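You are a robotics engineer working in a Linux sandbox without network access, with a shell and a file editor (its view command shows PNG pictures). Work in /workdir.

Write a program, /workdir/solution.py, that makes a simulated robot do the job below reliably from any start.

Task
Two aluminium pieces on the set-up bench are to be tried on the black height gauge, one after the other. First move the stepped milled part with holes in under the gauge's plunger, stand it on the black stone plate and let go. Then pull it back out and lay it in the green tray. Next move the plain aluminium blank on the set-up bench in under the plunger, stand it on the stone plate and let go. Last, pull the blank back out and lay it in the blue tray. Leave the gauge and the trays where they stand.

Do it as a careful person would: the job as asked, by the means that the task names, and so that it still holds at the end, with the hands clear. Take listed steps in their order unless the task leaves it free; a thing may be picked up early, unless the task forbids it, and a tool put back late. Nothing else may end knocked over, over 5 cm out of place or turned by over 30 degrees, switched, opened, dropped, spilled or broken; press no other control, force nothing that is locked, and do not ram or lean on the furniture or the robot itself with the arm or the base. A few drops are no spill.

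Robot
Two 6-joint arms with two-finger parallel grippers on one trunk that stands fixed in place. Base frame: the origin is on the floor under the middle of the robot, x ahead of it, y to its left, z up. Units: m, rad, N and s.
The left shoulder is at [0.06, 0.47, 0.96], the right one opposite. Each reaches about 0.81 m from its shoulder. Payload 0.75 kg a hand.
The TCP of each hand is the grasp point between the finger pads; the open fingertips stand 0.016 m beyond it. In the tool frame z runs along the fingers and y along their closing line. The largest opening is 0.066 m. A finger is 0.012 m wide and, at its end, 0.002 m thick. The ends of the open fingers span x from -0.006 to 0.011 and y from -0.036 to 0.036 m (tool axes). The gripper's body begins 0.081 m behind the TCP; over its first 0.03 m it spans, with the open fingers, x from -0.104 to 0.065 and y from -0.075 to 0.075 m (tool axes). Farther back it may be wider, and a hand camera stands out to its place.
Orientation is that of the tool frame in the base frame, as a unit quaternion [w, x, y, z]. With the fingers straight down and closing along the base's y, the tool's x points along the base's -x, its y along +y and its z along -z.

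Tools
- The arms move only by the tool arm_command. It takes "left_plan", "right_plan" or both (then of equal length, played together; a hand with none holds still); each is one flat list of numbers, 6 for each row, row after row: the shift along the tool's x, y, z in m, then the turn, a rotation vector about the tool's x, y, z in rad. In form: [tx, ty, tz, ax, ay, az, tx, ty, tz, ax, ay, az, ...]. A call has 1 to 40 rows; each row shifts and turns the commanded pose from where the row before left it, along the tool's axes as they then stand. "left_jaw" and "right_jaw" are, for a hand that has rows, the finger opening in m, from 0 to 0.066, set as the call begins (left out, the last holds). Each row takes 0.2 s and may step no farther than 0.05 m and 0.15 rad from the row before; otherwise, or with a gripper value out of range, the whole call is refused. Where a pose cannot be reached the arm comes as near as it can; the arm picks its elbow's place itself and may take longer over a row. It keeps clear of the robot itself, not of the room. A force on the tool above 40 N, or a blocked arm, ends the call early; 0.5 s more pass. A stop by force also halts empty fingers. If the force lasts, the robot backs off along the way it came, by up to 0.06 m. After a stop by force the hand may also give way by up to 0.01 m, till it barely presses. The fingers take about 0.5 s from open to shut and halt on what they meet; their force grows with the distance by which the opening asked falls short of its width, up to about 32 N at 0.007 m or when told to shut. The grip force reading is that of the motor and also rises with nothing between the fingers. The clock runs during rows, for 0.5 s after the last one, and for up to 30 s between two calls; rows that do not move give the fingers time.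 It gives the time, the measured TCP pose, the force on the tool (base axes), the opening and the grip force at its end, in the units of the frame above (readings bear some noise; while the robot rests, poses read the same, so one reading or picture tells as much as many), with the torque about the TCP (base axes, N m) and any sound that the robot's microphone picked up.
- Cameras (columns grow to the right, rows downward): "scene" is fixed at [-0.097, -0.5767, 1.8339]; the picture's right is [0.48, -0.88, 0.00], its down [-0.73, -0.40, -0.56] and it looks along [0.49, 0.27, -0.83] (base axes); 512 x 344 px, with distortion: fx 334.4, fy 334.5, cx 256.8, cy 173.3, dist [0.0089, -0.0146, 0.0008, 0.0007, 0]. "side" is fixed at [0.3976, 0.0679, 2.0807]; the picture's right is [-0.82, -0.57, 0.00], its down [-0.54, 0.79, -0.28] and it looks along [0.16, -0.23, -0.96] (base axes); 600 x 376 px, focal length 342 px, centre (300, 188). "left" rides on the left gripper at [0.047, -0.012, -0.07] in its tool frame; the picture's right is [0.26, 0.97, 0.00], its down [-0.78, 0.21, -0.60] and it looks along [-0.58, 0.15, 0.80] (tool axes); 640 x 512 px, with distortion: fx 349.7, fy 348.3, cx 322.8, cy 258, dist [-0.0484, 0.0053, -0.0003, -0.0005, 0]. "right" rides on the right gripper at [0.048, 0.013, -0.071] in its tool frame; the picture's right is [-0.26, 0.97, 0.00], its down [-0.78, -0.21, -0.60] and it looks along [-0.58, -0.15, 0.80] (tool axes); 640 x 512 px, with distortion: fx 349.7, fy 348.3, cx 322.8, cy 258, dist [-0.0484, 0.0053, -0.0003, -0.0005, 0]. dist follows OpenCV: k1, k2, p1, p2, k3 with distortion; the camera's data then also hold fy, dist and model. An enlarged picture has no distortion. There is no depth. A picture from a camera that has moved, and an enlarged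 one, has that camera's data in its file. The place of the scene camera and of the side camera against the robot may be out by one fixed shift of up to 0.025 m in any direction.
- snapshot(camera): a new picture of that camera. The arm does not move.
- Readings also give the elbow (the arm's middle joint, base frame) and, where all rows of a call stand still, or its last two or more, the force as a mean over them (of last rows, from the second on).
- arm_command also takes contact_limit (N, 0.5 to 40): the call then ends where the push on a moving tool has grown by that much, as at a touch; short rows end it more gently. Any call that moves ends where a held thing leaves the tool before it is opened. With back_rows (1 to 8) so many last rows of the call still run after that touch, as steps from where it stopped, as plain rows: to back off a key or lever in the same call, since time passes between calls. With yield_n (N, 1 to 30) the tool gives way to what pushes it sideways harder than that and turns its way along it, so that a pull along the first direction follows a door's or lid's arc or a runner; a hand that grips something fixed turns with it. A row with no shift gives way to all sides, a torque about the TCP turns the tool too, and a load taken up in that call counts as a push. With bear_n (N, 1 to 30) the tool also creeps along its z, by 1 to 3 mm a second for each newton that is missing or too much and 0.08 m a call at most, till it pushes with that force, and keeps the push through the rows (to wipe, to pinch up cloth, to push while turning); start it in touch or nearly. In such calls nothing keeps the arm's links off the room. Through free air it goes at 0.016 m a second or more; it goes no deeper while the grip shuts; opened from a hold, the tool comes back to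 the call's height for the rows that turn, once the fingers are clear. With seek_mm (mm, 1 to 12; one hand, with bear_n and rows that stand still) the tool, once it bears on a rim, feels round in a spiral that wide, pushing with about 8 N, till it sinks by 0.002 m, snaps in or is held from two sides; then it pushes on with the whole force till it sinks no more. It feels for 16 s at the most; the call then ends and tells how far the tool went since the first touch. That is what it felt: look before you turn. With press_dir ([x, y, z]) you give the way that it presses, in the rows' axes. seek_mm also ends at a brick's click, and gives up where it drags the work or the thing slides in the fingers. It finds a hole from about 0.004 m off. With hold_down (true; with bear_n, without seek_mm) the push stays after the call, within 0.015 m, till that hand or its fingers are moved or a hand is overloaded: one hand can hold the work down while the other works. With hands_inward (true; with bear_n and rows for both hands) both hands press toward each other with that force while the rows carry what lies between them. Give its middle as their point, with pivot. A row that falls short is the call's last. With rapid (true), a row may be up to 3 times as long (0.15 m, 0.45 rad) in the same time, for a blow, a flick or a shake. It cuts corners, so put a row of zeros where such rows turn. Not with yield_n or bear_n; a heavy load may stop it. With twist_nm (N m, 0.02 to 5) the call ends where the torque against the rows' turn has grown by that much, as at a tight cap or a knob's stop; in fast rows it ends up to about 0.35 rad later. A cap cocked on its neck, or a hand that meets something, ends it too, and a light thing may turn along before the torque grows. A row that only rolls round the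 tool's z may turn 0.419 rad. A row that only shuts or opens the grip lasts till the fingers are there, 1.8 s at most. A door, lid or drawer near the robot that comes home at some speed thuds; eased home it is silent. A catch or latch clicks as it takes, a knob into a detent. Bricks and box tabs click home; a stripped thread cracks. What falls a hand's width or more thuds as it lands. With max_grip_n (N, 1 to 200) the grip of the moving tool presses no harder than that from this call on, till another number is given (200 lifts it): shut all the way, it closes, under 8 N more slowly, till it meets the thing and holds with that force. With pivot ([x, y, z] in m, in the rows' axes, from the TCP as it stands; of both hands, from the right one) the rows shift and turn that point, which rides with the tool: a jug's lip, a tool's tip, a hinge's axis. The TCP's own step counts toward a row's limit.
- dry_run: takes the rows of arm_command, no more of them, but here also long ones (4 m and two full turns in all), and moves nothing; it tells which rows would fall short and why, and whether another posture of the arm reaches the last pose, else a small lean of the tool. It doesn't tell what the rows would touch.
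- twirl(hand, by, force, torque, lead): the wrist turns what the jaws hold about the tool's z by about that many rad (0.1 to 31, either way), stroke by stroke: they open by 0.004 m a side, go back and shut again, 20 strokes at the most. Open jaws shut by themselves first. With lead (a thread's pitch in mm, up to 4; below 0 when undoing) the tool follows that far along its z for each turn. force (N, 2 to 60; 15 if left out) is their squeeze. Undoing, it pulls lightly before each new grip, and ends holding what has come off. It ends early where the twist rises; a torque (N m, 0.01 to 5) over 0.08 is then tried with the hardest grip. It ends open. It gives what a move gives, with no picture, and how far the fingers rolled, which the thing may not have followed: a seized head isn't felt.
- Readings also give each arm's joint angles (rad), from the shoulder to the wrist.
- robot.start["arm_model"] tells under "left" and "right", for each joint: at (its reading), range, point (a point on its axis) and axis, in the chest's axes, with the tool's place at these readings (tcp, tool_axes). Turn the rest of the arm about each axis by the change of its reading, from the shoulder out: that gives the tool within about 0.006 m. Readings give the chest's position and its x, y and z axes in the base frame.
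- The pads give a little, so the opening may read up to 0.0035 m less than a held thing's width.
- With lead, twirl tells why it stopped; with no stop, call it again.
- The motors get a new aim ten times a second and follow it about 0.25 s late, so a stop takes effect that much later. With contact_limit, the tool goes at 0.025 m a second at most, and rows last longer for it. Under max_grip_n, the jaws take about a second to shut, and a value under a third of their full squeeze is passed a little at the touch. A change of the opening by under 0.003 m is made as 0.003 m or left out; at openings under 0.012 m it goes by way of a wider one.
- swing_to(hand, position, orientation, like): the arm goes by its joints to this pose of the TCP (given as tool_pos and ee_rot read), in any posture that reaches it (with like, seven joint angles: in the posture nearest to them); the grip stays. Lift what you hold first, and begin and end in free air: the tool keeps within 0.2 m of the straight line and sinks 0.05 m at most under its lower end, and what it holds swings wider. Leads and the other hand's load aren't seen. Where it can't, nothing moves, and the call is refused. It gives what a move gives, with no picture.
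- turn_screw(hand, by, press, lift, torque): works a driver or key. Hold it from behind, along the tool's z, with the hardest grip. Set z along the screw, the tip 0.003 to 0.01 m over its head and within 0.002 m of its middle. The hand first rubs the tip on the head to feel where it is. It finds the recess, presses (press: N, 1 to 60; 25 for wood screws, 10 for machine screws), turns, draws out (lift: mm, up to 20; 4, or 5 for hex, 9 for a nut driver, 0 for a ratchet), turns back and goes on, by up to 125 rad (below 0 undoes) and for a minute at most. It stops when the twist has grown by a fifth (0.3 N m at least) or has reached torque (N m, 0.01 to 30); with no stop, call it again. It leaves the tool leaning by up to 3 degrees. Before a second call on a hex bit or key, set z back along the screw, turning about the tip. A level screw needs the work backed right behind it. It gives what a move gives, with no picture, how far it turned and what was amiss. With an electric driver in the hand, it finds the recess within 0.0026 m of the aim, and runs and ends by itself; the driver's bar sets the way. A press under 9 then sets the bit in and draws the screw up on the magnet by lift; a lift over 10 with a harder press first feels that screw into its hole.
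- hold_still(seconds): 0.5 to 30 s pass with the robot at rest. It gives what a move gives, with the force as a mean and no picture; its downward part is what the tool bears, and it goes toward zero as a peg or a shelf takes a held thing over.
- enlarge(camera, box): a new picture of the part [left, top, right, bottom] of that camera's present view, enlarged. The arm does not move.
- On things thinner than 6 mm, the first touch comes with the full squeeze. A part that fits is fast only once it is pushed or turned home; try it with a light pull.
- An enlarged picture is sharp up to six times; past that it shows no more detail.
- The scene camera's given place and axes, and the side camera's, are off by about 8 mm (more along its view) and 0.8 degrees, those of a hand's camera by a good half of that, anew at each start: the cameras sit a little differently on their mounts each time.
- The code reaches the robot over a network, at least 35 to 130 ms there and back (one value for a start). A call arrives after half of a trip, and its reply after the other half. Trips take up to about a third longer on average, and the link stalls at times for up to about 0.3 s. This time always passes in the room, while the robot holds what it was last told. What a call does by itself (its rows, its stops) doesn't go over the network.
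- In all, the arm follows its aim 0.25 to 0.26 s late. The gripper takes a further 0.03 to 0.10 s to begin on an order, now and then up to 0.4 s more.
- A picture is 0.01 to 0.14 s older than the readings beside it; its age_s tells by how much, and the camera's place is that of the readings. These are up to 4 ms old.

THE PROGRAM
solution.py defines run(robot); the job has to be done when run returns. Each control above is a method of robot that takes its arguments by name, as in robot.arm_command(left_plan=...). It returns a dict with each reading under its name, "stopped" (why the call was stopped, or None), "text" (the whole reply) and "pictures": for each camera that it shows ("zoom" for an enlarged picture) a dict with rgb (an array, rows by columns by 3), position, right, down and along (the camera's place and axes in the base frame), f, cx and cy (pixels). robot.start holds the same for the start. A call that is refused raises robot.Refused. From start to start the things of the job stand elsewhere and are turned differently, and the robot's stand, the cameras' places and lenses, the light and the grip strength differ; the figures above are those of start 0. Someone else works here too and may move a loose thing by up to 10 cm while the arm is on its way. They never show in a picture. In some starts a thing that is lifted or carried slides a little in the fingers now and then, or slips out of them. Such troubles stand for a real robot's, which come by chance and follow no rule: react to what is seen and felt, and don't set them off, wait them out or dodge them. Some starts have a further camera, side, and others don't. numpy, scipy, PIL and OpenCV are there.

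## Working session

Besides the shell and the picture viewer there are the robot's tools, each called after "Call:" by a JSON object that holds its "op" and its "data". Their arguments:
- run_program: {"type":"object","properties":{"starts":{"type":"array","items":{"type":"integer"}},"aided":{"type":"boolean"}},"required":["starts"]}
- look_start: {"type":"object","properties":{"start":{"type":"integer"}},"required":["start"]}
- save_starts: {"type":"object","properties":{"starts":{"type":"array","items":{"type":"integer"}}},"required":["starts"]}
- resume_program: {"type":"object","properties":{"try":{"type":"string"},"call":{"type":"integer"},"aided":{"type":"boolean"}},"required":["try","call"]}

Start 0 reads:
t: 0.0
left_tool_pos: [0.3971, 0.4705, 1.1359]
left_ee_rot: [-0.005, 0.001, 1.0, 0.0]
left_wrist_force: [0.2, 0.0, -0.4]
left_ft_torque: [-0.02, -0.06, 0.0]
left_finger_gap: 0.066
left_gripper_force: 0.0
left_joint angles: [-0.002, -0.037, 0.0, 1.36, 0.0, 1.831, -0.003]
left_elbow: [0.1089, 0.47, 1.262]
right_tool_pos: [0.1624, -0.7192, 1.1334]
right_ee_rot: [-0.004, 0.0, 1.0, 0.011]
right_wrist_force: [-0.3, -0.1, -0.8]
right_ft_torque: [-0.02, 0.01, -0.01]
right_finger_gap: 0.066
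right_gripper_force: 0.1
right_joint angles: [-1.18, -0.255, 0.0, 1.597, 0.0, 1.824, -1.18]
right_elbow: [0.0528, -0.4531, 1.2651]
chest position: [-0.0, 0.0, 0.96]
chest axes: [[1.0, 0.0, 0.0], [0.0, 1.0, 0.0], [0.0, 0.0, 1.0]]
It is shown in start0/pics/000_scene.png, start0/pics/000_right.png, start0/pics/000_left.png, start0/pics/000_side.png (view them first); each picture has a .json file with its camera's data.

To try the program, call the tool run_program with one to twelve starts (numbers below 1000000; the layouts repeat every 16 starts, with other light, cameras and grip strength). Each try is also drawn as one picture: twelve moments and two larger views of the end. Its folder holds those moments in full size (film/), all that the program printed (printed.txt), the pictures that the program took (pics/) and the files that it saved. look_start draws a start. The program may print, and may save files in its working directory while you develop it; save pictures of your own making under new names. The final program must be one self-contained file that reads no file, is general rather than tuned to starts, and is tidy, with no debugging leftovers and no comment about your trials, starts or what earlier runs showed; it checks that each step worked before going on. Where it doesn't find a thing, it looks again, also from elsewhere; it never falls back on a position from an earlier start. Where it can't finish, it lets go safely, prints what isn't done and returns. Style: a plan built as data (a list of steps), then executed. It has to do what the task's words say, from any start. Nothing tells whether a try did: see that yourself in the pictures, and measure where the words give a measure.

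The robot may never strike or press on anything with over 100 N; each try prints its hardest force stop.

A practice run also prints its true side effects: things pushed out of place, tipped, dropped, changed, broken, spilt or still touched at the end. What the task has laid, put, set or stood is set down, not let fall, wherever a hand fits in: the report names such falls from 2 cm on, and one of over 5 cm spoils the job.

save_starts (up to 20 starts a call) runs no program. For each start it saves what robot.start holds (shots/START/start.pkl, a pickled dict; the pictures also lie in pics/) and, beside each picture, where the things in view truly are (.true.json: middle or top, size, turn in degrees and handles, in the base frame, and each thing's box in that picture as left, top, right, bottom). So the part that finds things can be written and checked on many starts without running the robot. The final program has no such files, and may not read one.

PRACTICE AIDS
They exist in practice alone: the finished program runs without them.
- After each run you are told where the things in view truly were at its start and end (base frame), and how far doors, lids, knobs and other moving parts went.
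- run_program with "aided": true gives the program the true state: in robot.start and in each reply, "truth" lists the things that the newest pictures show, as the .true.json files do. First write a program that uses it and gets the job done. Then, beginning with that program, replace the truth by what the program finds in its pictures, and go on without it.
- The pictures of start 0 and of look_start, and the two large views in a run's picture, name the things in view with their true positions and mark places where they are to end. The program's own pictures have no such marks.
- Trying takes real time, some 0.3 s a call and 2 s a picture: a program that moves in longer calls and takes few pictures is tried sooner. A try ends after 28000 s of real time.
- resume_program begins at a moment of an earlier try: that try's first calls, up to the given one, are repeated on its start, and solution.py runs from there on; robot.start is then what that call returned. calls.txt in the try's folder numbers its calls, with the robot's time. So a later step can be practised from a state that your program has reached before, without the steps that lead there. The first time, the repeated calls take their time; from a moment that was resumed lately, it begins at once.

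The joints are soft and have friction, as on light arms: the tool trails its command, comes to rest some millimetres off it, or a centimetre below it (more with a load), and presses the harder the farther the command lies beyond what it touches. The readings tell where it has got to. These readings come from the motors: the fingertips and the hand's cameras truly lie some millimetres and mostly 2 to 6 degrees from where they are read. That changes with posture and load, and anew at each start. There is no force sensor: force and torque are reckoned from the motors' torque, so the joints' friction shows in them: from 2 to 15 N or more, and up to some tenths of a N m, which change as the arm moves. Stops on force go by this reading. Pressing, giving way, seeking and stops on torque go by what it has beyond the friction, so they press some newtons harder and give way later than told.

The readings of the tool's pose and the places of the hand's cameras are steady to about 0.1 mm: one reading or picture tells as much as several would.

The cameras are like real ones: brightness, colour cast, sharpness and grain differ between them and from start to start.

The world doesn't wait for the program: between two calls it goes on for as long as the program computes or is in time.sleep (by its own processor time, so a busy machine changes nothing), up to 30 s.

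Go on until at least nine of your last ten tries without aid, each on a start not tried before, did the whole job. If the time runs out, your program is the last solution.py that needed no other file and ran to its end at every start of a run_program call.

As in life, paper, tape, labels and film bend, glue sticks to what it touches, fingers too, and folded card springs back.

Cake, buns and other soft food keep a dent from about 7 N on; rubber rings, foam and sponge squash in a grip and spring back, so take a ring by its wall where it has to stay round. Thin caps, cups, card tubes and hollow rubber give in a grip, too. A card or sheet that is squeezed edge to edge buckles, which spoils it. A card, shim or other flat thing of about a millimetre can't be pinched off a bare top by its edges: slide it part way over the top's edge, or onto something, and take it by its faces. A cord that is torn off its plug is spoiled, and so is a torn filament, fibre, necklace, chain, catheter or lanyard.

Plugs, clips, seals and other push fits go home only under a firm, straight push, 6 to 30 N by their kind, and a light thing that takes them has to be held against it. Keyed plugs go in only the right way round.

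```bash
cd /workdir; ls -laR . | head -50; cat start0/pics/*.json; nproc; free -g; python3 -c "import cv2, scipy, numpy; print(cv2.__version__, scipy.__version__, numpy.__version__)"
```

```text
.:
total 16
drwxr-xr-x  4 agent agent 4096 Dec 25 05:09 .
drwxr-xr-x 22 root  root  4096 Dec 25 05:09 ..
drwxr-xr-x  2 agent agent 4096 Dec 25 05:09 pics
drwxr-xr-x  3 agent agent 4096 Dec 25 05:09 start0

./pics:
total 8
drwxr-xr-x 2 agent agent 4096 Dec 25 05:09 .
drwxr-xr-x 4 agent agent 4096 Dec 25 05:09 ..

./start0:
total 12
drwxr-xr-x 3 agent agent 4096 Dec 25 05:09 .
drwxr-xr-x 4 agent agent 4096 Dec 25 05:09 ..
drwxr-xr-x 2 agent agent 4096 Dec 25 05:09 pics

./start0/pics:
total 1320
drwxr-xr-x 2 agent agent   4096 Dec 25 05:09 .
drwxr-xr-x 3 agent agent   4096 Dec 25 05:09 ..
-rw-r--r-- 1 agent agent    277 Jan  1  1970 000_left.json
-rw-r--r-- 1 agent agent 338295 Jan  1  1970 000_left.png
-rw-r--r-- 1 agent agent    277 Jan  1  1970 000_right.json
-rw-r--r-- 1 agent agent 374927 Jan  1  1970 000_right.png
-rw-r--r-- 1 agent agent    276 Jan  1  1970 000_scene.json
-rw-r--r-- 1 agent agent 252688 Jan  1  1970 000_scene.png
-rw-r--r-- 1 agent agent    197 Jan  1  1970 000_side.json
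-rw-r--r-- 1 agent agent 354601 Jan  1  1970 000_side.png
{"position": [0.3505, 0.4576, 1.2056], "right": [-0.2541, 0.9672, 0.001], "down": [0.7822, 0.2049, 0.5884], "along": [0.5689, 0.1503, -0.8086], "f": 349.7, "cx": 322.8, "cy": 258.0, "fy": 348.3, "dist": [-0.0484, 0.0053, -0.0003, -0.0005, 0], "model": "radial", "age_s": 0.033}{"position": [0.116, -0.7085, 1.2059], "right": [0.2564, 0.9664, 0.0181], "down": [0.7804, -0.218, 0.586], "along": [0.5703, -0.1362, -0.8101], "f": 349.7, "cx": 322.8, "cy": 258.0, "fy": 348.3, "dist": [-0.0484, 0.0053, -0.0003, -0.0005, 0], "model": "radial", "age_s": 0.052}{"position": [-0.097, -0.5767, 1.8339], "right": [0.4827, -0.8758, 0.0], "down": [-0.7262, -0.4002, -0.559], "along": [0.4896, 0.2698, -0.8292], "f": 334.4, "cx": 256.8, "cy": 173.3, "fy": 334.5, "dist": [0.0089, -0.0146, 0.0008, 0.0007, 0], "model": "radial", "age_s": 0.089}{"position": [0.3976, 0.0679, 2.0807], "right": [-0.8236, -0.5672, 0.0], "down": [-0.544, 0.7899, -0.283], "along": [0.1605, -0.2331, -0.9591], "f": 341.7, "cx": 300.0, "cy": 188.0, "age_s": 0.085}2
               total        used        free      shared  buff/cache   available
Mem:               3           0           3           0           0           3
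Swap:              0           0           0
4.12.0 1.16.1 2.3.5
```

View /workdir/start0/pics/000_scene.png

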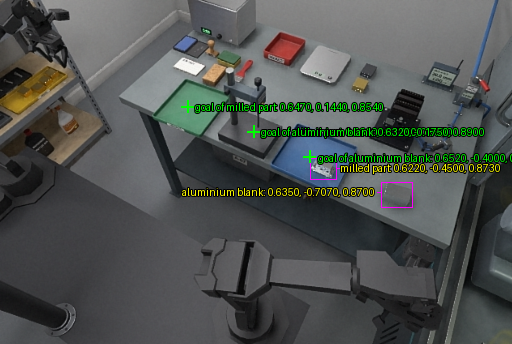

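View /workdir/start0/pics/000_right.png

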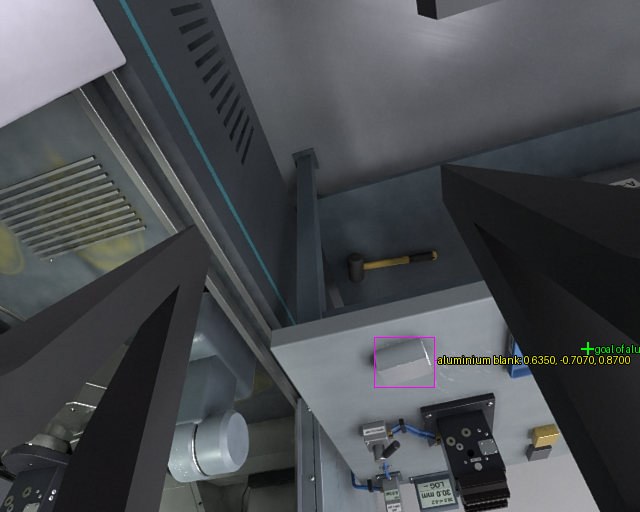

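View /workdir/start0/pics/000_left.png

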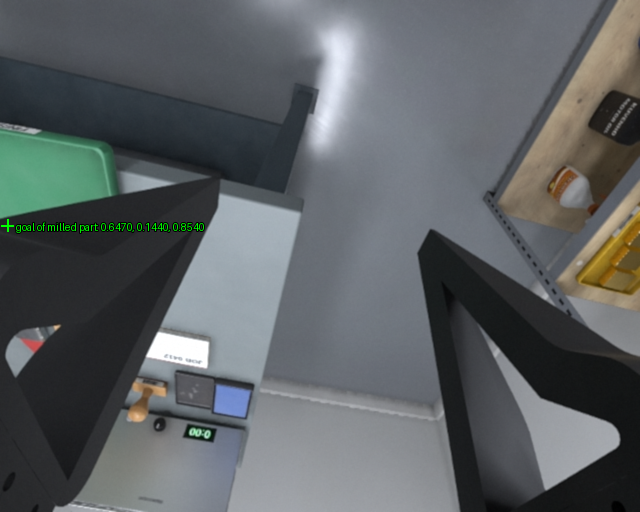

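View /workdir/start0/pics/000_side.png

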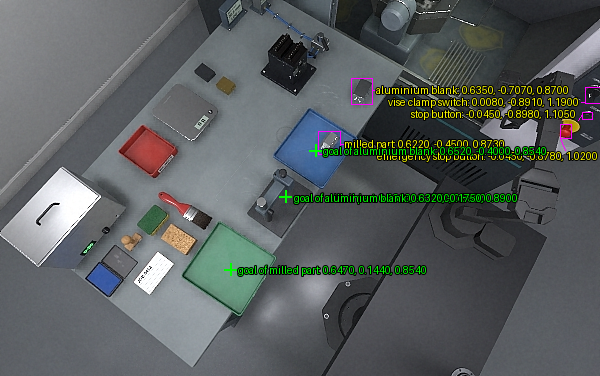

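Call:
{"op": "save_starts", "data": {"starts": [0,1,2,3,4,5,6,7,8,9,10,11,12,13,14,15]}}

```text
shots/0: start.pkl, pics/000_scene.true.json, pics/000_right.true.json, pics/000_left.true.json, pics/000_side.true.json
shots/1: start.pkl, pics/000_scene.true.json, pics/000_right.true.json, pics/000_left.true.json, pics/000_side.true.json
shots/2: start.pkl, pics/000_scene.true.json, pics/000_right.true.json, pics/000_left.true.json, pics/000_side.true.json
shots/3: start.pkl, pics/000_scene.true.json, pics/000_right.true.json, pics/000_left.true.json, pics/000_side.true.json
shots/4: start.pkl, pics/000_scene.true.json, pics/000_right.true.json, pics/000_left.true.json, pics/000_side.true.json
shots/5: start.pkl, pics/000_scene.true.json, pics/000_right.true.json, pics/000_left.true.json, pics/000_side.true.json
shots/6: start.pkl, pics/000_scene.true.json, pics/000_right.true.json, pics/000_left.true.json, pics/000_side.true.json
shots/7: start.pkl, pics/000_scene.true.json, pics/000_right.true.json, pics/000_left.true.json, pics/000_side.true.json
shots/8: start.pkl, pics/000_scene.true.json, pics/000_right.true.json, pics/000_left.true.json, pics/000_side.true.json
shots/9: start.pkl, pics/000_scene.true.json, pics/000_right.true.json, pics/000_left.true.json, pics/000_side.true.json
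shots/10: start.pkl, pics/000_scene.true.json, pics/000_right.true.json, pics/000_left.true.json, pics/000_side.true.json
shots/11: start.pkl, pics/000_scene.true.json, pics/000_right.true.json, pics/000_left.true.json, pics/000_side.true.json
shots/12: start.pkl, pics/000_scene.true.json, pics/000_right.true.json, pics/000_left.true.json, pics/000_side.true.json
shots/13: start.pkl, pics/000_scene.true.json, pics/000_right.true.json, pics/000_left.true.json, pics/000_side.true.json
shots/14: start.pkl, pics/000_scene.true.json, pics/000_right.true.json, pics/000_left.true.json, pics/000_side.true.json
shots/15: start.pkl, pics/000_scene.true.json, pics/000_right.true.json, pics/000_left.true.json, pics/000_side.true.json
```

```bash
cd /workdir; ls -R shots/0; cat shots/0/pics/*.true.json; python3 -c "
import pickle
d=pickle.load(open('shots/0/start.pkl','rb'))
for k,v in d.items():
    if k=='pictures':
        for c,p in v.items():
            print(c,{kk:(vv if kk!='rgb' else vv.shape) for kk,vv in p.items()})
    else: print(k,v)
"
```

```text
shots/0:
pics
start.pkl

shots/0/pics:
000_left.json
000_left.png
000_left.true.json
000_right.json
000_right.png
000_right.true.json
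000_scene.json
000_scene.png
000_scene.true.json
000_side.json
000_side.png
000_side.true.json
{"time_s": 0.0, "things": [{"name": "milled part", "centre": [0.622, -0.45, 0.873], "size": [0.05, 0.08, 0.038], "yaw": -180.0, "tilt": 0, "foot_top_z": [0.854, 0.892]}, {"name": "gauge plate", "top": [0.632, -0.175, 0.89], "size": [0.09, 0.11], "yaw": -90.0}, {"name": "green parts tray", "top": [0.647, 0.144, 0.854], "size": [0.234, 0.214], "yaw": -177.0}, {"name": "aluminium blank", "centre": [0.635, -0.707, 0.87], "size": [0.05, 0.08, 0.04], "yaw": 8.0, "tilt": 0, "foot_top_z": [0.85, 0.89]}, {"name": "blue blank tray", "top": [0.652, -0.4, 0.854], "size": [0.234, 0.214], "yaw": -90.0}, {"name": "vise clamp switch", "centre": [0.008, -0.891, 1.19], "handles": [[0.008, -0.883, 1.19]], "moves": "turns", "axis": [0.0, -1.0, 0.0], "pivot": [0.008, -0.905, 1.19], "now": -45.0, "shut_open": [-45.0, 45.0]}, {"name": "stop button", "centre": [-0.045, -0.898, 1.105], "handles": [[-0.045, -0.892, 1.105]], "moves": "slides", "axis": [0.0, -1.0, 0.0], "now": -0.0, "shut_open": [0.0, 0.004]}, {"name": "emergency stop button", "centre": [-0.045, -0.878, 1.02], "handles": [[-0.045, -0.872, 1.02]], "moves": "slides", "axis": [0.0, -1.0, 0.0], "now": 0.0, "shut_open": [0.0, 0.008]}]}{"time_s": 0.0, "things": [{"name": "milled part", "centre": [0.622, -0.45, 0.873], "size": [0.05, 0.08, 0.038], "yaw": -180.0, "tilt": 0, "foot_top_z": [0.854, 0.892]}, {"name": "gauge plate", "top": [0.632, -0.175, 0.89], "size": [0.09, 0.11], "yaw": -90.0}, {"name": "green parts tray", "top": [0.647, 0.144, 0.854], "size": [0.234, 0.214], "yaw": -177.0}, {"name": "aluminium blank", "centre": [0.635, -0.707, 0.87], "size": [0.05, 0.08, 0.04], "yaw": 8.0, "tilt": 0, "foot_top_z": [0.85, 0.89], "box": [374, 337,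 434, 387]}, {"name": "blue blank tray", "top": [0.652, -0.4, 0.854], "size": [0.234, 0.214], "yaw": -90.0}, {"name": "vise clamp switch", "centre": [0.008, -0.891, 1.19], "handles": [[0.008, -0.883, 1.19]], "moves": "turns", "axis": [0.0, -1.0, 0.0], "pivot": [0.008, -0.905, 1.19], "now": -45.0, "shut_open": [-45.0, 45.0]}, {"name": "stop button", "centre": [-0.045, -0.898, 1.105], "handles": [[-0.045, -0.892, 1.105]], "moves": "slides", "axis": [0.0, -1.0, 0.0], "now": -0.0, "shut_open": [0.0, 0.004]}, {"name": "emergency stop button", "centre": [-0.045, -0.878, 1.02], "handles": [[-0.045, -0.872, 1.02]], "moves": "slides", "axis": [0.0, -1.0, 0.0], "now": 0.0, "shut_open": [0.0, 0.008]}]}{"time_s": 0.0, "things": [{"name": "milled part", "centre": [0.622, -0.45, 0.873], "size": [0.05, 0.08, 0.038], "yaw": -180.0, "tilt": 0, "foot_top_z": [0.854, 0.892], "box": [310, 158, 336, 179]}, {"name": "gauge plate", "top": [0.632, -0.175, 0.89], "size": [0.09, 0.11], "yaw": -90.0}, {"name": "green parts tray", "top": [0.647, 0.144, 0.854], "size": [0.234, 0.214], "yaw": -177.0}, {"name": "aluminium blank", "centre": [0.635, -0.707, 0.87], "size": [0.05, 0.08, 0.04], "yaw": 8.0, "tilt": 0, "foot_top_z": [0.85, 0.89], "box": [381, 182, 412, 207]}, {"name": "blue blank tray", "top": [0.652, -0.4, 0.854], "size": [0.234, 0.214], "yaw": -90.0}, {"name": "vise clamp switch", "centre": [0.008, -0.891, 1.19], "handles": [[0.008, -0.883, 1.19]], "moves": "turns", "axis": [0.0, -1.0, 0.0], "pivot": [0.008, -0.905, 1.19], "now": -45.0, "shut_open": [-45.0, 45.0]}, {"name": "stop button", "centre": [-0.045, -0.898, 1.105], "handles": [[-0.045, -0.892, 1.105]], "moves": "slides", "axis": [0.0, -1.0, 0.0], "now": -0.0, "shut_open": [0.0, 0.004]}, {"name": "emergency stop button", "centre": [-0.045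, -0.878, 1.02], "handles": [[-0.045, -0.872, 1.02]], "moves": "slides", "axis": [0.0, -1.0, 0.0], "now": 0.0, "shut_open": [0.0, 0.008]}]}{"time_s": 0.0, "things": [{"name": "milled part", "centre": [0.622, -0.45, 0.873], "size": [0.05, 0.08, 0.038], "yaw": -180.0, "tilt": 0, "foot_top_z": [0.854, 0.892], "box": [318, 131, 340, 154]}, {"name": "gauge plate", "top": [0.632, -0.175, 0.89], "size": [0.09, 0.11], "yaw": -90.0}, {"name": "green parts tray", "top": [0.647, 0.144, 0.854], "size": [0.234, 0.214], "yaw": -177.0}, {"name": "aluminium blank", "centre": [0.635, -0.707, 0.87], "size": [0.05, 0.08, 0.04], "yaw": 8.0, "tilt": 0, "foot_top_z": [0.85, 0.89], "box": [351, 78, 372, 104]}, {"name": "blue blank tray", "top": [0.652, -0.4, 0.854], "size": [0.234, 0.214], "yaw": -90.0}, {"name": "vise clamp switch", "centre": [0.008, -0.891, 1.19], "handles": [[0.008, -0.883, 1.19]], "moves": "turns", "axis": [0.0, -1.0, 0.0], "pivot": [0.008, -0.905, 1.19], "now": -45.0, "shut_open": [-45.0, 45.0], "box": [585, 87, 600, 103]}, {"name": "stop button", "centre": [-0.045, -0.898, 1.105], "handles": [[-0.045, -0.892, 1.105]], "moves": "slides", "axis": [0.0, -1.0, 0.0], "now": -0.0, "shut_open": [0.0, 0.004], "box": [582, 112, 592, 119]}, {"name": "emergency stop button", "centre": [-0.045, -0.878, 1.02], "handles": [[-0.045, -0.872, 1.02]], "moves": "slides", "axis": [0.0, -1.0, 0.0], "now": 0.0, "shut_open": [0.0, 0.008], "box": [560, 124, 571, 138]}]}stopped None
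text t: 0.0
left_tool_pos: [0.3971, 0.4705, 1.1359]
left_ee_rot: [-0.005, 0.001, 1.0, 0.0]
left_wrist_force: [0.2, 0.0, -0.4]
left_ft_torque: [-0.02, -0.06, 0.0]
left_finger_gap: 0.066
left_gripper_force: 0.0
left_joint angles: [-0.002, -0.037, 0.0, 1.36, 0.0, 1.831, -0.003]
left_elbow: [0.1089, 0.47, 1.262]
right_tool_pos: [0.1624, -0.7192, 1.1334]
right_ee_rot: [-0.004, 0.0, 1.0, 0.011]
right_wrist_force: [-0.3, -0.1, -0.8]
right_ft_torque: [-0.02, 0.01, -0.01]
right_finger_gap: 0.066
right_gripper_force: 0.1
right_joint angles: [-1.18, -0.255, 0.0, 1.597, 0.0, 1.824, -1.18]
right_elbow: [0.0528, -0.4531, 1.2651]
chest position: [-0.0, 0.0, 0.96]
chest axes: [[1.0, 0.0, 0.0], [0.0, 1.0, 0.0], [0.0, 0.0, 1.0]]
t 0.0
left_tool_pos [0.3971, 0.4705, 1.1359]
left_ee_rot [-0.005, 0.001, 1.0, 0.0]
left_wrist_force [0.2, 0.0, -0.4]
left_ft_torque [-0.02, -0.06, 0.0]
left_finger_gap 0.066
left_gripper_force 0.0
left_joint angles [-0.002, -0.037, 0.0, 1.36, 0.0, 1.831, -0.003]
left_elbow [0.1089, 0.47, 1.262]
right_tool_pos [0.1624, -0.7192, 1.1334]
right_ee_rot [-0.004, 0.0, 1.0, 0.011]
right_wrist_force [-0.3, -0.1, -0.8]
right_ft_torque [-0.02, 0.01, -0.01]
right_finger_gap 0.066
right_gripper_force 0.1
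right_joint angles [-1.18, -0.255, 0.0, 1.597, 0.0, 1.824, -1.18]
right_elbow [0.0528, -0.4531, 1.2651]
chest position [-0.0, 0.0, 0.96]
chest axes [[1.0, 0.0, 0.0], [0.0, 1.0, 0.0], [0.0, 0.0, 1.0]]
scene {'position': array([-0.097 , -0.5767,  1.8339]), 'right': array([ 0.4827, -0.8758,  0.    ]), 'down': array([-0.7262, -0.4002, -0.559 ]), 'along': array([ 0.4896,  0.2698, -0.8292]), 'f': 334.4, 'cx': 256.8, 'cy': 173.3, 'fy': 334.5, 'dist': array([ 0.0089, -0.0146,  0.0008,  0.0007,  0.    ]), 'model': 'radial', 'age_s': 0.089, 'rgb': (344, 512, 3)}
right {'position': array([ 0.116 , -0.7085,  1.2059]), 'right': array([0.2564, 0.9664, 0.0181]), 'down': array([ 0.7804, -0.218 ,  0.586 ]), 'along': array([ 0.5703, -0.1362, -0.8101]), 'f': 349.7, 'cx': 322.8, 'cy': 258.0, 'fy': 348.3, 'dist': array([-0.0484,  0.0053, -0.0003, -0.0005,  0.    ]), 'model': 'radial', 'age_s': 0.052, 'rgb': (512, 640, 3)}
left {'position': array([0.3505, 0.4576, 1.2056]), 'right': array([-0.2541,  0.9672,  0.001 ]), 'down': array([0.7822, 0.2049, 0.5884]), 'along': array([ 0.5689,  0.1503, -0.8086]), 'f': 349.7, 'cx': 322.8, 'cy': 258.0, 'fy': 348.3, 'dist': array([-0.0484,  0.0053, -0.0003, -0.0005,  0.    ]), 'model': 'radial', 'age_s': 0.033, 'rgb': (512, 640, 3)}
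side {'position': array([0.3976, 0.0679, 2.0807]), 'right': array([-0.8236, -0.5672,  0.    ]), 'down': array([-0.544 ,  0.7899, -0.283 ]), 'along': array([ 0.1605, -0.2331, -0.9591]), 'f': 341.7, 'cx': 300.0, 'cy': 188.0, 'age_s': 0.085, 'rgb': (376, 600, 3)}
arm_model {'left': {'at': [-0.00157, -0.03665, 0.0, 1.35926, 0.00035, 1.83102, -0.00384], 'range': [[-3.05433, 3.05433], [-1.81514, 1.22173], [0.0, 0.0], [0.03491, 3.10669], [-3.05433, 3.05433], [-1.8326, 2.19911], [-3.05433, 3.05433]], 'point': [[0.06, 0.47, -0.0481], [0.06, 0.47, 0.0], [0.06, 0.47, 0.0], [0.1085, 0.4701, 0.302], [0.3024, 0.4704, 0.3511], [0.3993, 0.4705, 0.3757], [0.3981, 0.4705, 0.2709]], 'axis': [[0.0, 0.0, -1.0], [-0.0015, 1.0, 0.0], [0.0, 0.0, 0.0], [-0.0015, 1.0, 0.0], [-0.9694, -0.0015, -0.2456], [-0.0014, 1.0, -0.0004], [0.0121, 0.0004, 0.9999]], 'slides': [False, False, False, False, False, False, False], 'tcp': [0.397, 0.4704, 0.1759], 'tool_axes': [[-0.9999, 0.0016, 0.0113], [0.0016, 1.0, -0.0004], [-0.0113, -0.0004, -0.9999]]}, 'right': {'at': [-1.17949, -0.25464, 0.0, 1.5975, -0.00087, 1.82335, -1.18037], 'range': [[-3.05433, 3.05433], [-1.81514, 1.22173], [0.0, 0.0], [0.03491, 3.10669], [-3.05433, 3.05433], [-1.8326, 2.19911], [-3.05433, 3.05433]], 'point': [[0.06, -0.47, -0.048], [0.06, -0.47, 0.0], [0.06, -0.47, 0.0], [0.0532, -0.4534, 0.3053], [0.1275, -0.6335, 0.3505], [0.1646, -0.7236, 0.3731], [0.1635, -0.7212, 0.2684]], 'axis': [[0.0, 0.0, 1.0], [0.9244, 0.3813, 0.0], [0.0, 0.0, 0.0], [0.9244, 0.3813, 0.0], [0.3715, -0.9005, 0.226], [0.9245, 0.3812, -0.0008], [-0.0101, 0.0225, -0.9997]], 'slides': [False, False, False, False, False, False, False], 'tcp': [0.1627, -0.7191, 0.1734], 'tool_axes': [[-1.0, 0.0, 0.0093], [0.0002, 0.9997, 0.0225], [-0.0093, 0.0225, -0.9997]]}}
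```

```bash
cd /workdir; cat > summ.py <<'E'
import pickle, json, sys, numpy as np, cv2
starts=[int(a) for a in sys.argv[1:]] or range(16)
for s in starts:
    d=pickle.load(open(f'shots/{s}/start.pkl','rb'))
    t=json.load(open(f'shots/{s}/pics/000_scene.true.json'))
    print('==',s, 'L',d['left_tool_pos'],'R',d['right_tool_pos'], 'chest',d['chest position'], list(d['pictures']), 'scene',d['pictures']['scene']['position'], d['pictures']['scene']['rgb'].shape, d['pictures']['scene']['f'], 'sh', d['arm_model']['right']['point'][1])
    for th in t['things']:
        if 'moves' in th and 'switch' not in th['name']: continue
        print('   ',th['name'], th.get('centre',th.get('top')), th.get('size'), th.get('yaw'), th.get('foot_top_z',''))
E
python3 summ.py
```

```text
== 0 L [0.3971, 0.4705, 1.1359] R [0.1624, -0.7192, 1.1334] chest [-0.0, 0.0, 0.96] ['scene', 'right', 'left', 'side'] scene [-0.097  -0.5767  1.8339] (344, 512, 3) 334.4 sh [0.06, -0.47, 0.0]
    milled part [0.622, -0.45, 0.873] [0.05, 0.08, 0.038] -180.0 [0.854, 0.892]
    gauge plate [0.632, -0.175, 0.89] [0.09, 0.11] -90.0 
    green parts tray [0.647, 0.144, 0.854] [0.234, 0.214] -177.0 
    aluminium blank [0.635, -0.707, 0.87] [0.05, 0.08, 0.04] 8.0 [0.85, 0.89]
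    blue blank tray [0.652, -0.4, 0.854] [0.234, 0.214] -90.0 
    vise clamp switch [0.008, -0.891, 1.19] None None 
== 1 L [0.2898, 0.017, 1.0742] R [0.3033, -0.2887, 1.1182] chest [-0.0, -0.0002, 0.9601] ['scene', 'right', 'left', 'side'] scene [ 0.8709 -0.5395  1.7902] (344, 512, 3) 370.5 sh [0.06, -0.47, 0.0]
    milled part [0.61, -0.343, 0.873] [0.05, 0.08, 0.038] 180.0 [0.854, 0.892]
    gauge plate [0.62, -0.068, 0.89] [0.09, 0.11] -90.0 
    green parts tray [0.604, 0.265, 0.854] [0.234, 0.214] 84.0 
    aluminium blank [0.547, -0.514, 0.87] [0.05, 0.08, 0.04] 38.0 [0.85, 0.89]
    blue blank tray [0.64, -0.293, 0.854] [0.234, 0.214] -90.0 
    height gauge [0.62, -0.033, 0.995] [0.2, 0.15, 0.29] -90.0 [0.85, 1.14]
    blue blank tray [0.64, -0.293, 0.861] [0.25, 0.23, 0.022] -90.0 [0.85, 0.872]
== 2 L [0.2735, 0.097, 1.0755] R [0.2925, -0.7473, 1.1135] chest [0.0001, 0.0001, 0.9601] ['scene', 'right', 'left', 'side'] scene [1.2569 0.4356 1.6525] (344, 512, 3) 383.3 sh [0.06, -0.47, 0.0]
    milled part [0.61, -0.268, 0.873] [0.05, 0.08, 0.038] 180.0 [0.854, 0.892]
    gauge plate [0.62, 0.007, 0.89] [0.09, 0.11] -90.0 
    green parts tray [0.591, 0.435, 0.854] [0.234, 0.214] 91.0 
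    aluminium blank [0.592, -0.424, 0.87] [0.05, 0.08, 0.04] 75.0 [0.85, 0.89]
    blue blank tray [0.64, -0.218, 0.854] [0.234, 0.214] -90.0 
    vise clamp switch [-0.042, -0.64, 1.19] None None 
    height gauge [0.62, 0.042, 0.995] [0.2, 0.15, 0.29] -90.0 [0.85, 1.14]
== 3 L [0.2767, 0.089, 1.1007] R [0.3529, -0.2251, 1.0765] chest [0.0001, 0.0001, 0.96] ['scene', 'right', 'left', 'side'] scene [1.1128 0.2131 1.7336] (344, 512, 3) 371.7 sh [0.06, -0.47, 0.0]
    milled part [0.61, -0.241, 0.873] [0.05, 0.08, 0.038] -180.0 [0.854, 0.892]
    gauge plate [0.62, 0.034, 0.89] [0.09, 0.11] -90.0 
    green parts tray [0.609, 0.348, 0.854] [0.234, 0.214] 175.0 
    aluminium blank [0.56, -0.432, 0.87] [0.05, 0.08, 0.04] -95.0 [0.85, 0.89]
    blue blank tray [0.64, -0.191, 0.854] [0.234, 0.214] -90.0 
    blue blank tray [0.64, -0.191, 0.861] [0.25, 0.23, 0.022] -90.0 [0.85, 0.872]
    height gauge [0.62, 0.069, 0.995] [0.2, 0.15, 0.29] -90.0 [0.85, 1.14]
== 4 L [0.28, 0.0757, 1.0758] R [0.2266, -0.6799, 1.1168] chest [-0.0001, 0.0002, 0.96] ['scene', 'right', 'left', 'side'] scene [1.1415 0.5566 1.6423] (344, 512, 3) 310.3 sh [0.06, -0.47, 0.0]
    milled part [0.61, -0.266, 0.873] [0.05, 0.08, 0.038] 180.0 [0.854, 0.892]
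    gauge plate [0.62, 0.009, 0.89] [0.09, 0.11] -90.0 
    green parts tray [0.604, 0.413, 0.854] [0.234, 0.214] -168.0 
    aluminium blank [0.577, -0.511, 0.87] [0.05, 0.08, 0.04] -77.0 [0.85, 0.89]
    blue blank tray [0.64, -0.216, 0.854] [0.234, 0.214] -90.0 
    vise clamp switch [-0.042, -0.64, 1.19] None None 
    height gauge [0.62, 0.044, 0.995] [0.2, 0.15, 0.29] -90.0 [0.85, 1.14]
== 5 L [0.2834, 0.0653, 1.1085] R [0.3175, -0.2727, 1.1172] chest [0.0001, -0.0001, 0.9598] ['scene', 'right', 'left', 'side'] scene [ 1.002  -0.5663  1.615 ] (344, 512, 3) 404.4 sh [0.06, -0.47, 0.0]
    milled part [0.559, -0.3, 0.873] [0.05, 0.08, 0.038] 180.0 [0.854, 0.892]
    gauge plate [0.569, -0.025, 0.89] [0.09, 0.11] -90.0 
    green parts tray [0.599, 0.262, 0.854] [0.234, 0.214] -88.0 
    aluminium blank [0.597, -0.447, 0.87] [0.05, 0.08, 0.04] 35.0 [0.85, 0.89]
    blue blank tray [0.589, -0.25, 0.854] [0.234, 0.214] -90.0 
    height gauge [0.569, 0.01, 0.995] [0.2, 0.15, 0.29] -90.0 [0.85, 1.14]
    blue blank tray [0.589, -0.25, 0.861] [0.25, 0.23, 0.022] -90.0 [0.85, 0.872]
== 6 L [0.2686, 0.1093, 1.0766] R [0.3162, -0.728, 1.079] chest [-0.0001, 0.0001, 0.96] ['scene', 'right', 'left', 'side'] scene [0.128  0.4786 1.9161] (344, 512, 3) 375.7 sh [0.06, -0.47, 0.0]
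    milled part [0.66, -0.198, 0.873] [0.05, 0.08, 0.038] 180.0 [0.854, 0.892]
    gauge plate [0.67, 0.077, 0.89] [0.09, 0.11] -90.0 
    green parts tray [0.647, 0.454, 0.854] [0.234, 0.214] 175.0 
    aluminium blank [0.606, -0.421, 0.87] [0.05, 0.08, 0.04] 2.0 [0.85, 0.89]
    blue blank tray [0.69, -0.148, 0.854] [0.234, 0.214] -90.0 
    height gauge [0.67, 0.112, 0.995] [0.2, 0.15, 0.29] -90.0 [0.85, 1.14]
== 7 L [0.2698, 0.107, 1.0755] R [0.3334, -0.7124, 1.088] chest [-0.0001, -0.0001, 0.96] ['scene', 'right', 'left', 'side'] scene [ 1.4607 -0.2892  2.1184] (344, 512, 3) 459.1 sh [0.06, -0.47, 0.0]
    milled part [0.628, -0.15, 0.873] [0.05, 0.08, 0.038] 180.0 [0.854, 0.892]
    gauge plate [0.638, 0.125, 0.89] [0.09, 0.11] -90.0 
    green parts tray [0.658, 0.42, 0.854] [0.234, 0.214] -90.0 
    aluminium blank [0.675, -0.326, 0.87] [0.05, 0.08, 0.04] 21.0 [0.85, 0.89]
    blue blank tray [0.658, -0.1, 0.854] [0.234, 0.214] -90.0 
    main switch [0.008, -0.591, 1.285] None None 
    height gauge [0.638, 0.16, 0.995] [0.2, 0.15, 0.29] -90.0 [0.85, 1.14]
== 8 L [0.2652, 0.1175, 1.0762] R [0.3115, -0.7344, 1.064] chest [0.0, -0.0002, 0.96] ['scene', 'right', 'left', 'side'] scene [1.1084 0.6151 1.679 ] (344, 512, 3) 308.2 sh [0.06, -0.47, 0.0]
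    milled part [0.638, -0.2, 0.873] [0.05, 0.08, 0.038] -180.0 [0.854, 0.892]
    gauge plate [0.648, 0.075, 0.89] [0.09, 0.11] -90.0 
    green parts tray [0.64, 0.417, 0.854] [0.234, 0.214] 104.0 
    aluminium blank [0.636, -0.46, 0.87] [0.05, 0.08, 0.04] 66.0 [0.85, 0.89]
    blue blank tray [0.668, -0.15, 0.854] [0.234, 0.214] -90.0 
    height gauge [0.648, 0.11, 0.995] [0.2, 0.15, 0.29] -90.0 [0.85, 1.14]
== 9 L [0.282, 0.0672, 1.104] R [0.2436, -0.6655, 1.1201] chest [0.0001, -0.0001, 0.9601] ['scene', 'right', 'left', 'side'] scene [1.2162 0.4008 1.6973] (344, 512, 3) 337.4 sh [0.06, -0.47, 0.0]
    milled part [0.644, -0.2, 0.873] [0.05, 0.08, 0.038] 180.0 [0.854, 0.892]
    gauge plate [0.654, 0.075, 0.89] [0.09, 0.11] -90.0 
    green parts tray [0.609, 0.405, 0.854] [0.234, 0.214] 81.0 
    aluminium blank [0.665, -0.463, 0.87] [0.05, 0.08, 0.04] 53.0 [0.85, 0.89]
    blue blank tray [0.674, -0.15, 0.854] [0.234, 0.214] -90.0 
    vise clamp switch [-0.042, -0.64, 1.19] None None 
    height gauge [0.654, 0.11, 0.995] [0.2, 0.15, 0.29] -90.0 [0.85, 1.14]
== 10 L [0.2884, 0.0315, 1.0754] R [0.3006, -0.188, 1.1263] chest [0.0001, 0.0001, 0.9601] ['scene', 'right', 'left', 'side'] scene [0.8722 0.4279 1.7671] (344, 512, 3) 294.2 sh [0.06, -0.47, 0.0]
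    milled part [0.61, -0.285, 0.873] [0.05, 0.08, 0.038] -180.0 [0.854, 0.892]
    gauge plate [0.62, -0.01, 0.89] [0.09, 0.11] -90.0 
    green parts tray [0.64, 0.285, 0.854] [0.234, 0.214] -90.0 
    aluminium blank [0.587, -0.48, 0.87] [0.05, 0.08, 0.04] -143.0 [0.85, 0.89]
    blue blank tray [0.64, -0.235, 0.854] [0.234, 0.214] -90.0 
    height gauge [0.62, 0.025, 0.995] [0.2, 0.15, 0.29] -90.0 [0.85, 1.14]
    blue blank tray [0.64, -0.235, 0.861] [0.25, 0.23, 0.022] -90.0 [0.85, 0.872]
== 11 L [0.2884, 0.0373, 1.0958] R [0.3305, -0.2559, 1.0987] chest [0.0001, -0.0, 0.9601] ['scene', 'right', 'left', 'side'] scene [1.1608 0.4133 1.4875] (344, 512, 3) 375.4 sh [0.06, -0.47, 0.0]
    milled part [0.572, -0.3, 0.873] [0.05, 0.08, 0.038] 180.0 [0.854, 0.892]
    gauge plate [0.582, -0.025, 0.89] [0.09, 0.11] -90.0 
    green parts tray [0.602, 0.27, 0.854] [0.234, 0.214] -90.0 
    aluminium blank [0.616, -0.469, 0.87] [0.05, 0.08, 0.04] -10.0 [0.85, 0.89]
    blue blank tray [0.602, -0.25, 0.854] [0.234, 0.214] -90.0 
    height gauge [0.582, 0.01, 0.995] [0.2, 0.15, 0.29] -90.0 [0.85, 1.14]
    blue blank tray [0.602, -0.25, 0.861] [0.25, 0.23, 0.022] -90.0 [0.85, 0.872]
== 12 L [0.2828, 0.0656, 1.0753] R [0.308, -0.7378, 1.0633] chest [-0.0001, -0.0001, 0.9599] ['scene', 'right', 'left', 'side'] scene [1.3909 0.3588 2.061 ] (344, 512, 3) 461.8 sh [0.06, -0.47, 0.0]
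    milled part [0.578, -0.2, 0.873] [0.05, 0.08, 0.038] -180.0 [0.854, 0.892]
    gauge plate [0.588, 0.075, 0.89] [0.09, 0.11] -90.0 
    green parts tray [0.611, 0.377, 0.854] [0.234, 0.214] -94.0 
    aluminium blank [0.566, -0.44, 0.87] [0.05, 0.08, 0.04] 1.0 [0.85, 0.89]
    blue blank tray [0.608, -0.15, 0.854] [0.234, 0.214] -90.0 
    height gauge [0.588, 0.11, 0.995] [0.2, 0.15, 0.29] -90.0 [0.85, 1.14]
== 13 L [0.2871, 0.0434, 1.0753] R [0.2657, -0.764, 1.0707] chest [-0.0001, -0.0, 0.9599] ['scene', 'right', 'left', 'side'] scene [ 1.0209 -0.5241  1.9126] (344, 512, 3) 358.3 sh [0.06, -0.47, 0.0]
    milled part [0.61, -0.313, 0.873] [0.05, 0.08, 0.038] 180.0 [0.854, 0.892]
    gauge plate [0.62, -0.038, 0.89] [0.09, 0.11] -90.0 
    green parts tray [0.613, 0.316, 0.854] [0.234, 0.214] 163.0 
    aluminium blank [0.662, -0.474, 0.87] [0.05, 0.08, 0.04] 167.0 [0.85, 0.89]
    blue blank tray [0.64, -0.263, 0.854] [0.234, 0.214] -90.0 
    vise clamp switch [-0.042, -0.64, 1.19] None None 
    height gauge [0.62, -0.003, 0.995] [0.2, 0.15, 0.29] -90.0 [0.85, 1.14]
    main switch [-0.042, -0.64, 1.285] None None 
    work light switch [-0.148, -0.64, 1.19] None None 
== 14 L [0.2827, 0.0638, 1.0755] R [0.2903, -0.7524, 1.0628] chest [0.0002, -0.0002, 0.96] ['scene', 'right', 'left', 'side'] scene [ 0.0088 -0.5184  1.9159] (344, 512, 3) 302.4 sh [0.06, -0.47, 0.0]
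    milled part [0.61, -0.257, 0.873] [0.05, 0.08, 0.038] -180.0 [0.854, 0.892]
    gauge plate [0.62, 0.018, 0.89] [0.09, 0.11] -90.0 
    green parts tray [0.606, 0.394, 0.854] [0.234, 0.214] -175.0 
    aluminium blank [0.61, -0.476, 0.87] [0.05, 0.08, 0.04] 96.0 [0.85, 0.89]
    blue blank tray [0.64, -0.207, 0.854] [0.234, 0.214] -90.0 
    height gauge [0.62, 0.053, 0.995] [0.2, 0.15, 0.29] -90.0 [0.85, 1.14]
    vise clamp switch [-0.042, -0.641, 1.19] None None 
== 15 L [0.2843, 0.0576, 1.0757] R [0.2751, -0.7616, 1.072] chest [0.0002, -0.0, 0.9601] ['scene', 'right', 'left', 'side'] scene [ 1.1162 -0.4127  1.8955] (344, 512, 3) 356.1 sh [0.06, -0.47, 0.0]
    milled part [0.61, -0.306, 0.873] [0.05, 0.08, 0.038] -180.0 [0.854, 0.892]
    gauge plate [0.62, -0.031, 0.89] [0.09, 0.11] -90.0 
    green parts tray [0.62, 0.332, 0.854] [0.234, 0.214] 97.0 
    aluminium blank [0.726, -0.435, 0.87] [0.05, 0.08, 0.04] 73.0 [0.85, 0.89]
    blue blank tray [0.64, -0.256, 0.854] [0.234, 0.214] -90.0 
    vise clamp switch [-0.042, -0.641, 1.19] None None 
    height gauge [0.62, 0.004, 0.995] [0.2, 0.15, 0.29] -90.0 [0.85, 1.14]
    main switch [-0.042, -0.641, 1.285] None None 
```

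```bash
cd /workdir; mkdir -p v; python3 -c "
import cv2, numpy as np
for cam in ['scene','side']:
  for k in range(2):
    ims=[]
    for s in range(8*k,8*k+8):
        im=cv2.imread(f'shots/{s}/pics/000_{cam}.png')
        im=cv2.resize(im,(600,400))
        cv2.putText(im,str(s),(5,25),0,1,(0,255,255),2)
        ims.append(im)
    ims.append(ims[0]*0)
    cv2.imwrite(f'v/{cam}{k}.png',np.vstack([np.hstack(ims[i*3:i*3+3]) for i in range(3)]))
"
```

```text
(no output)
```

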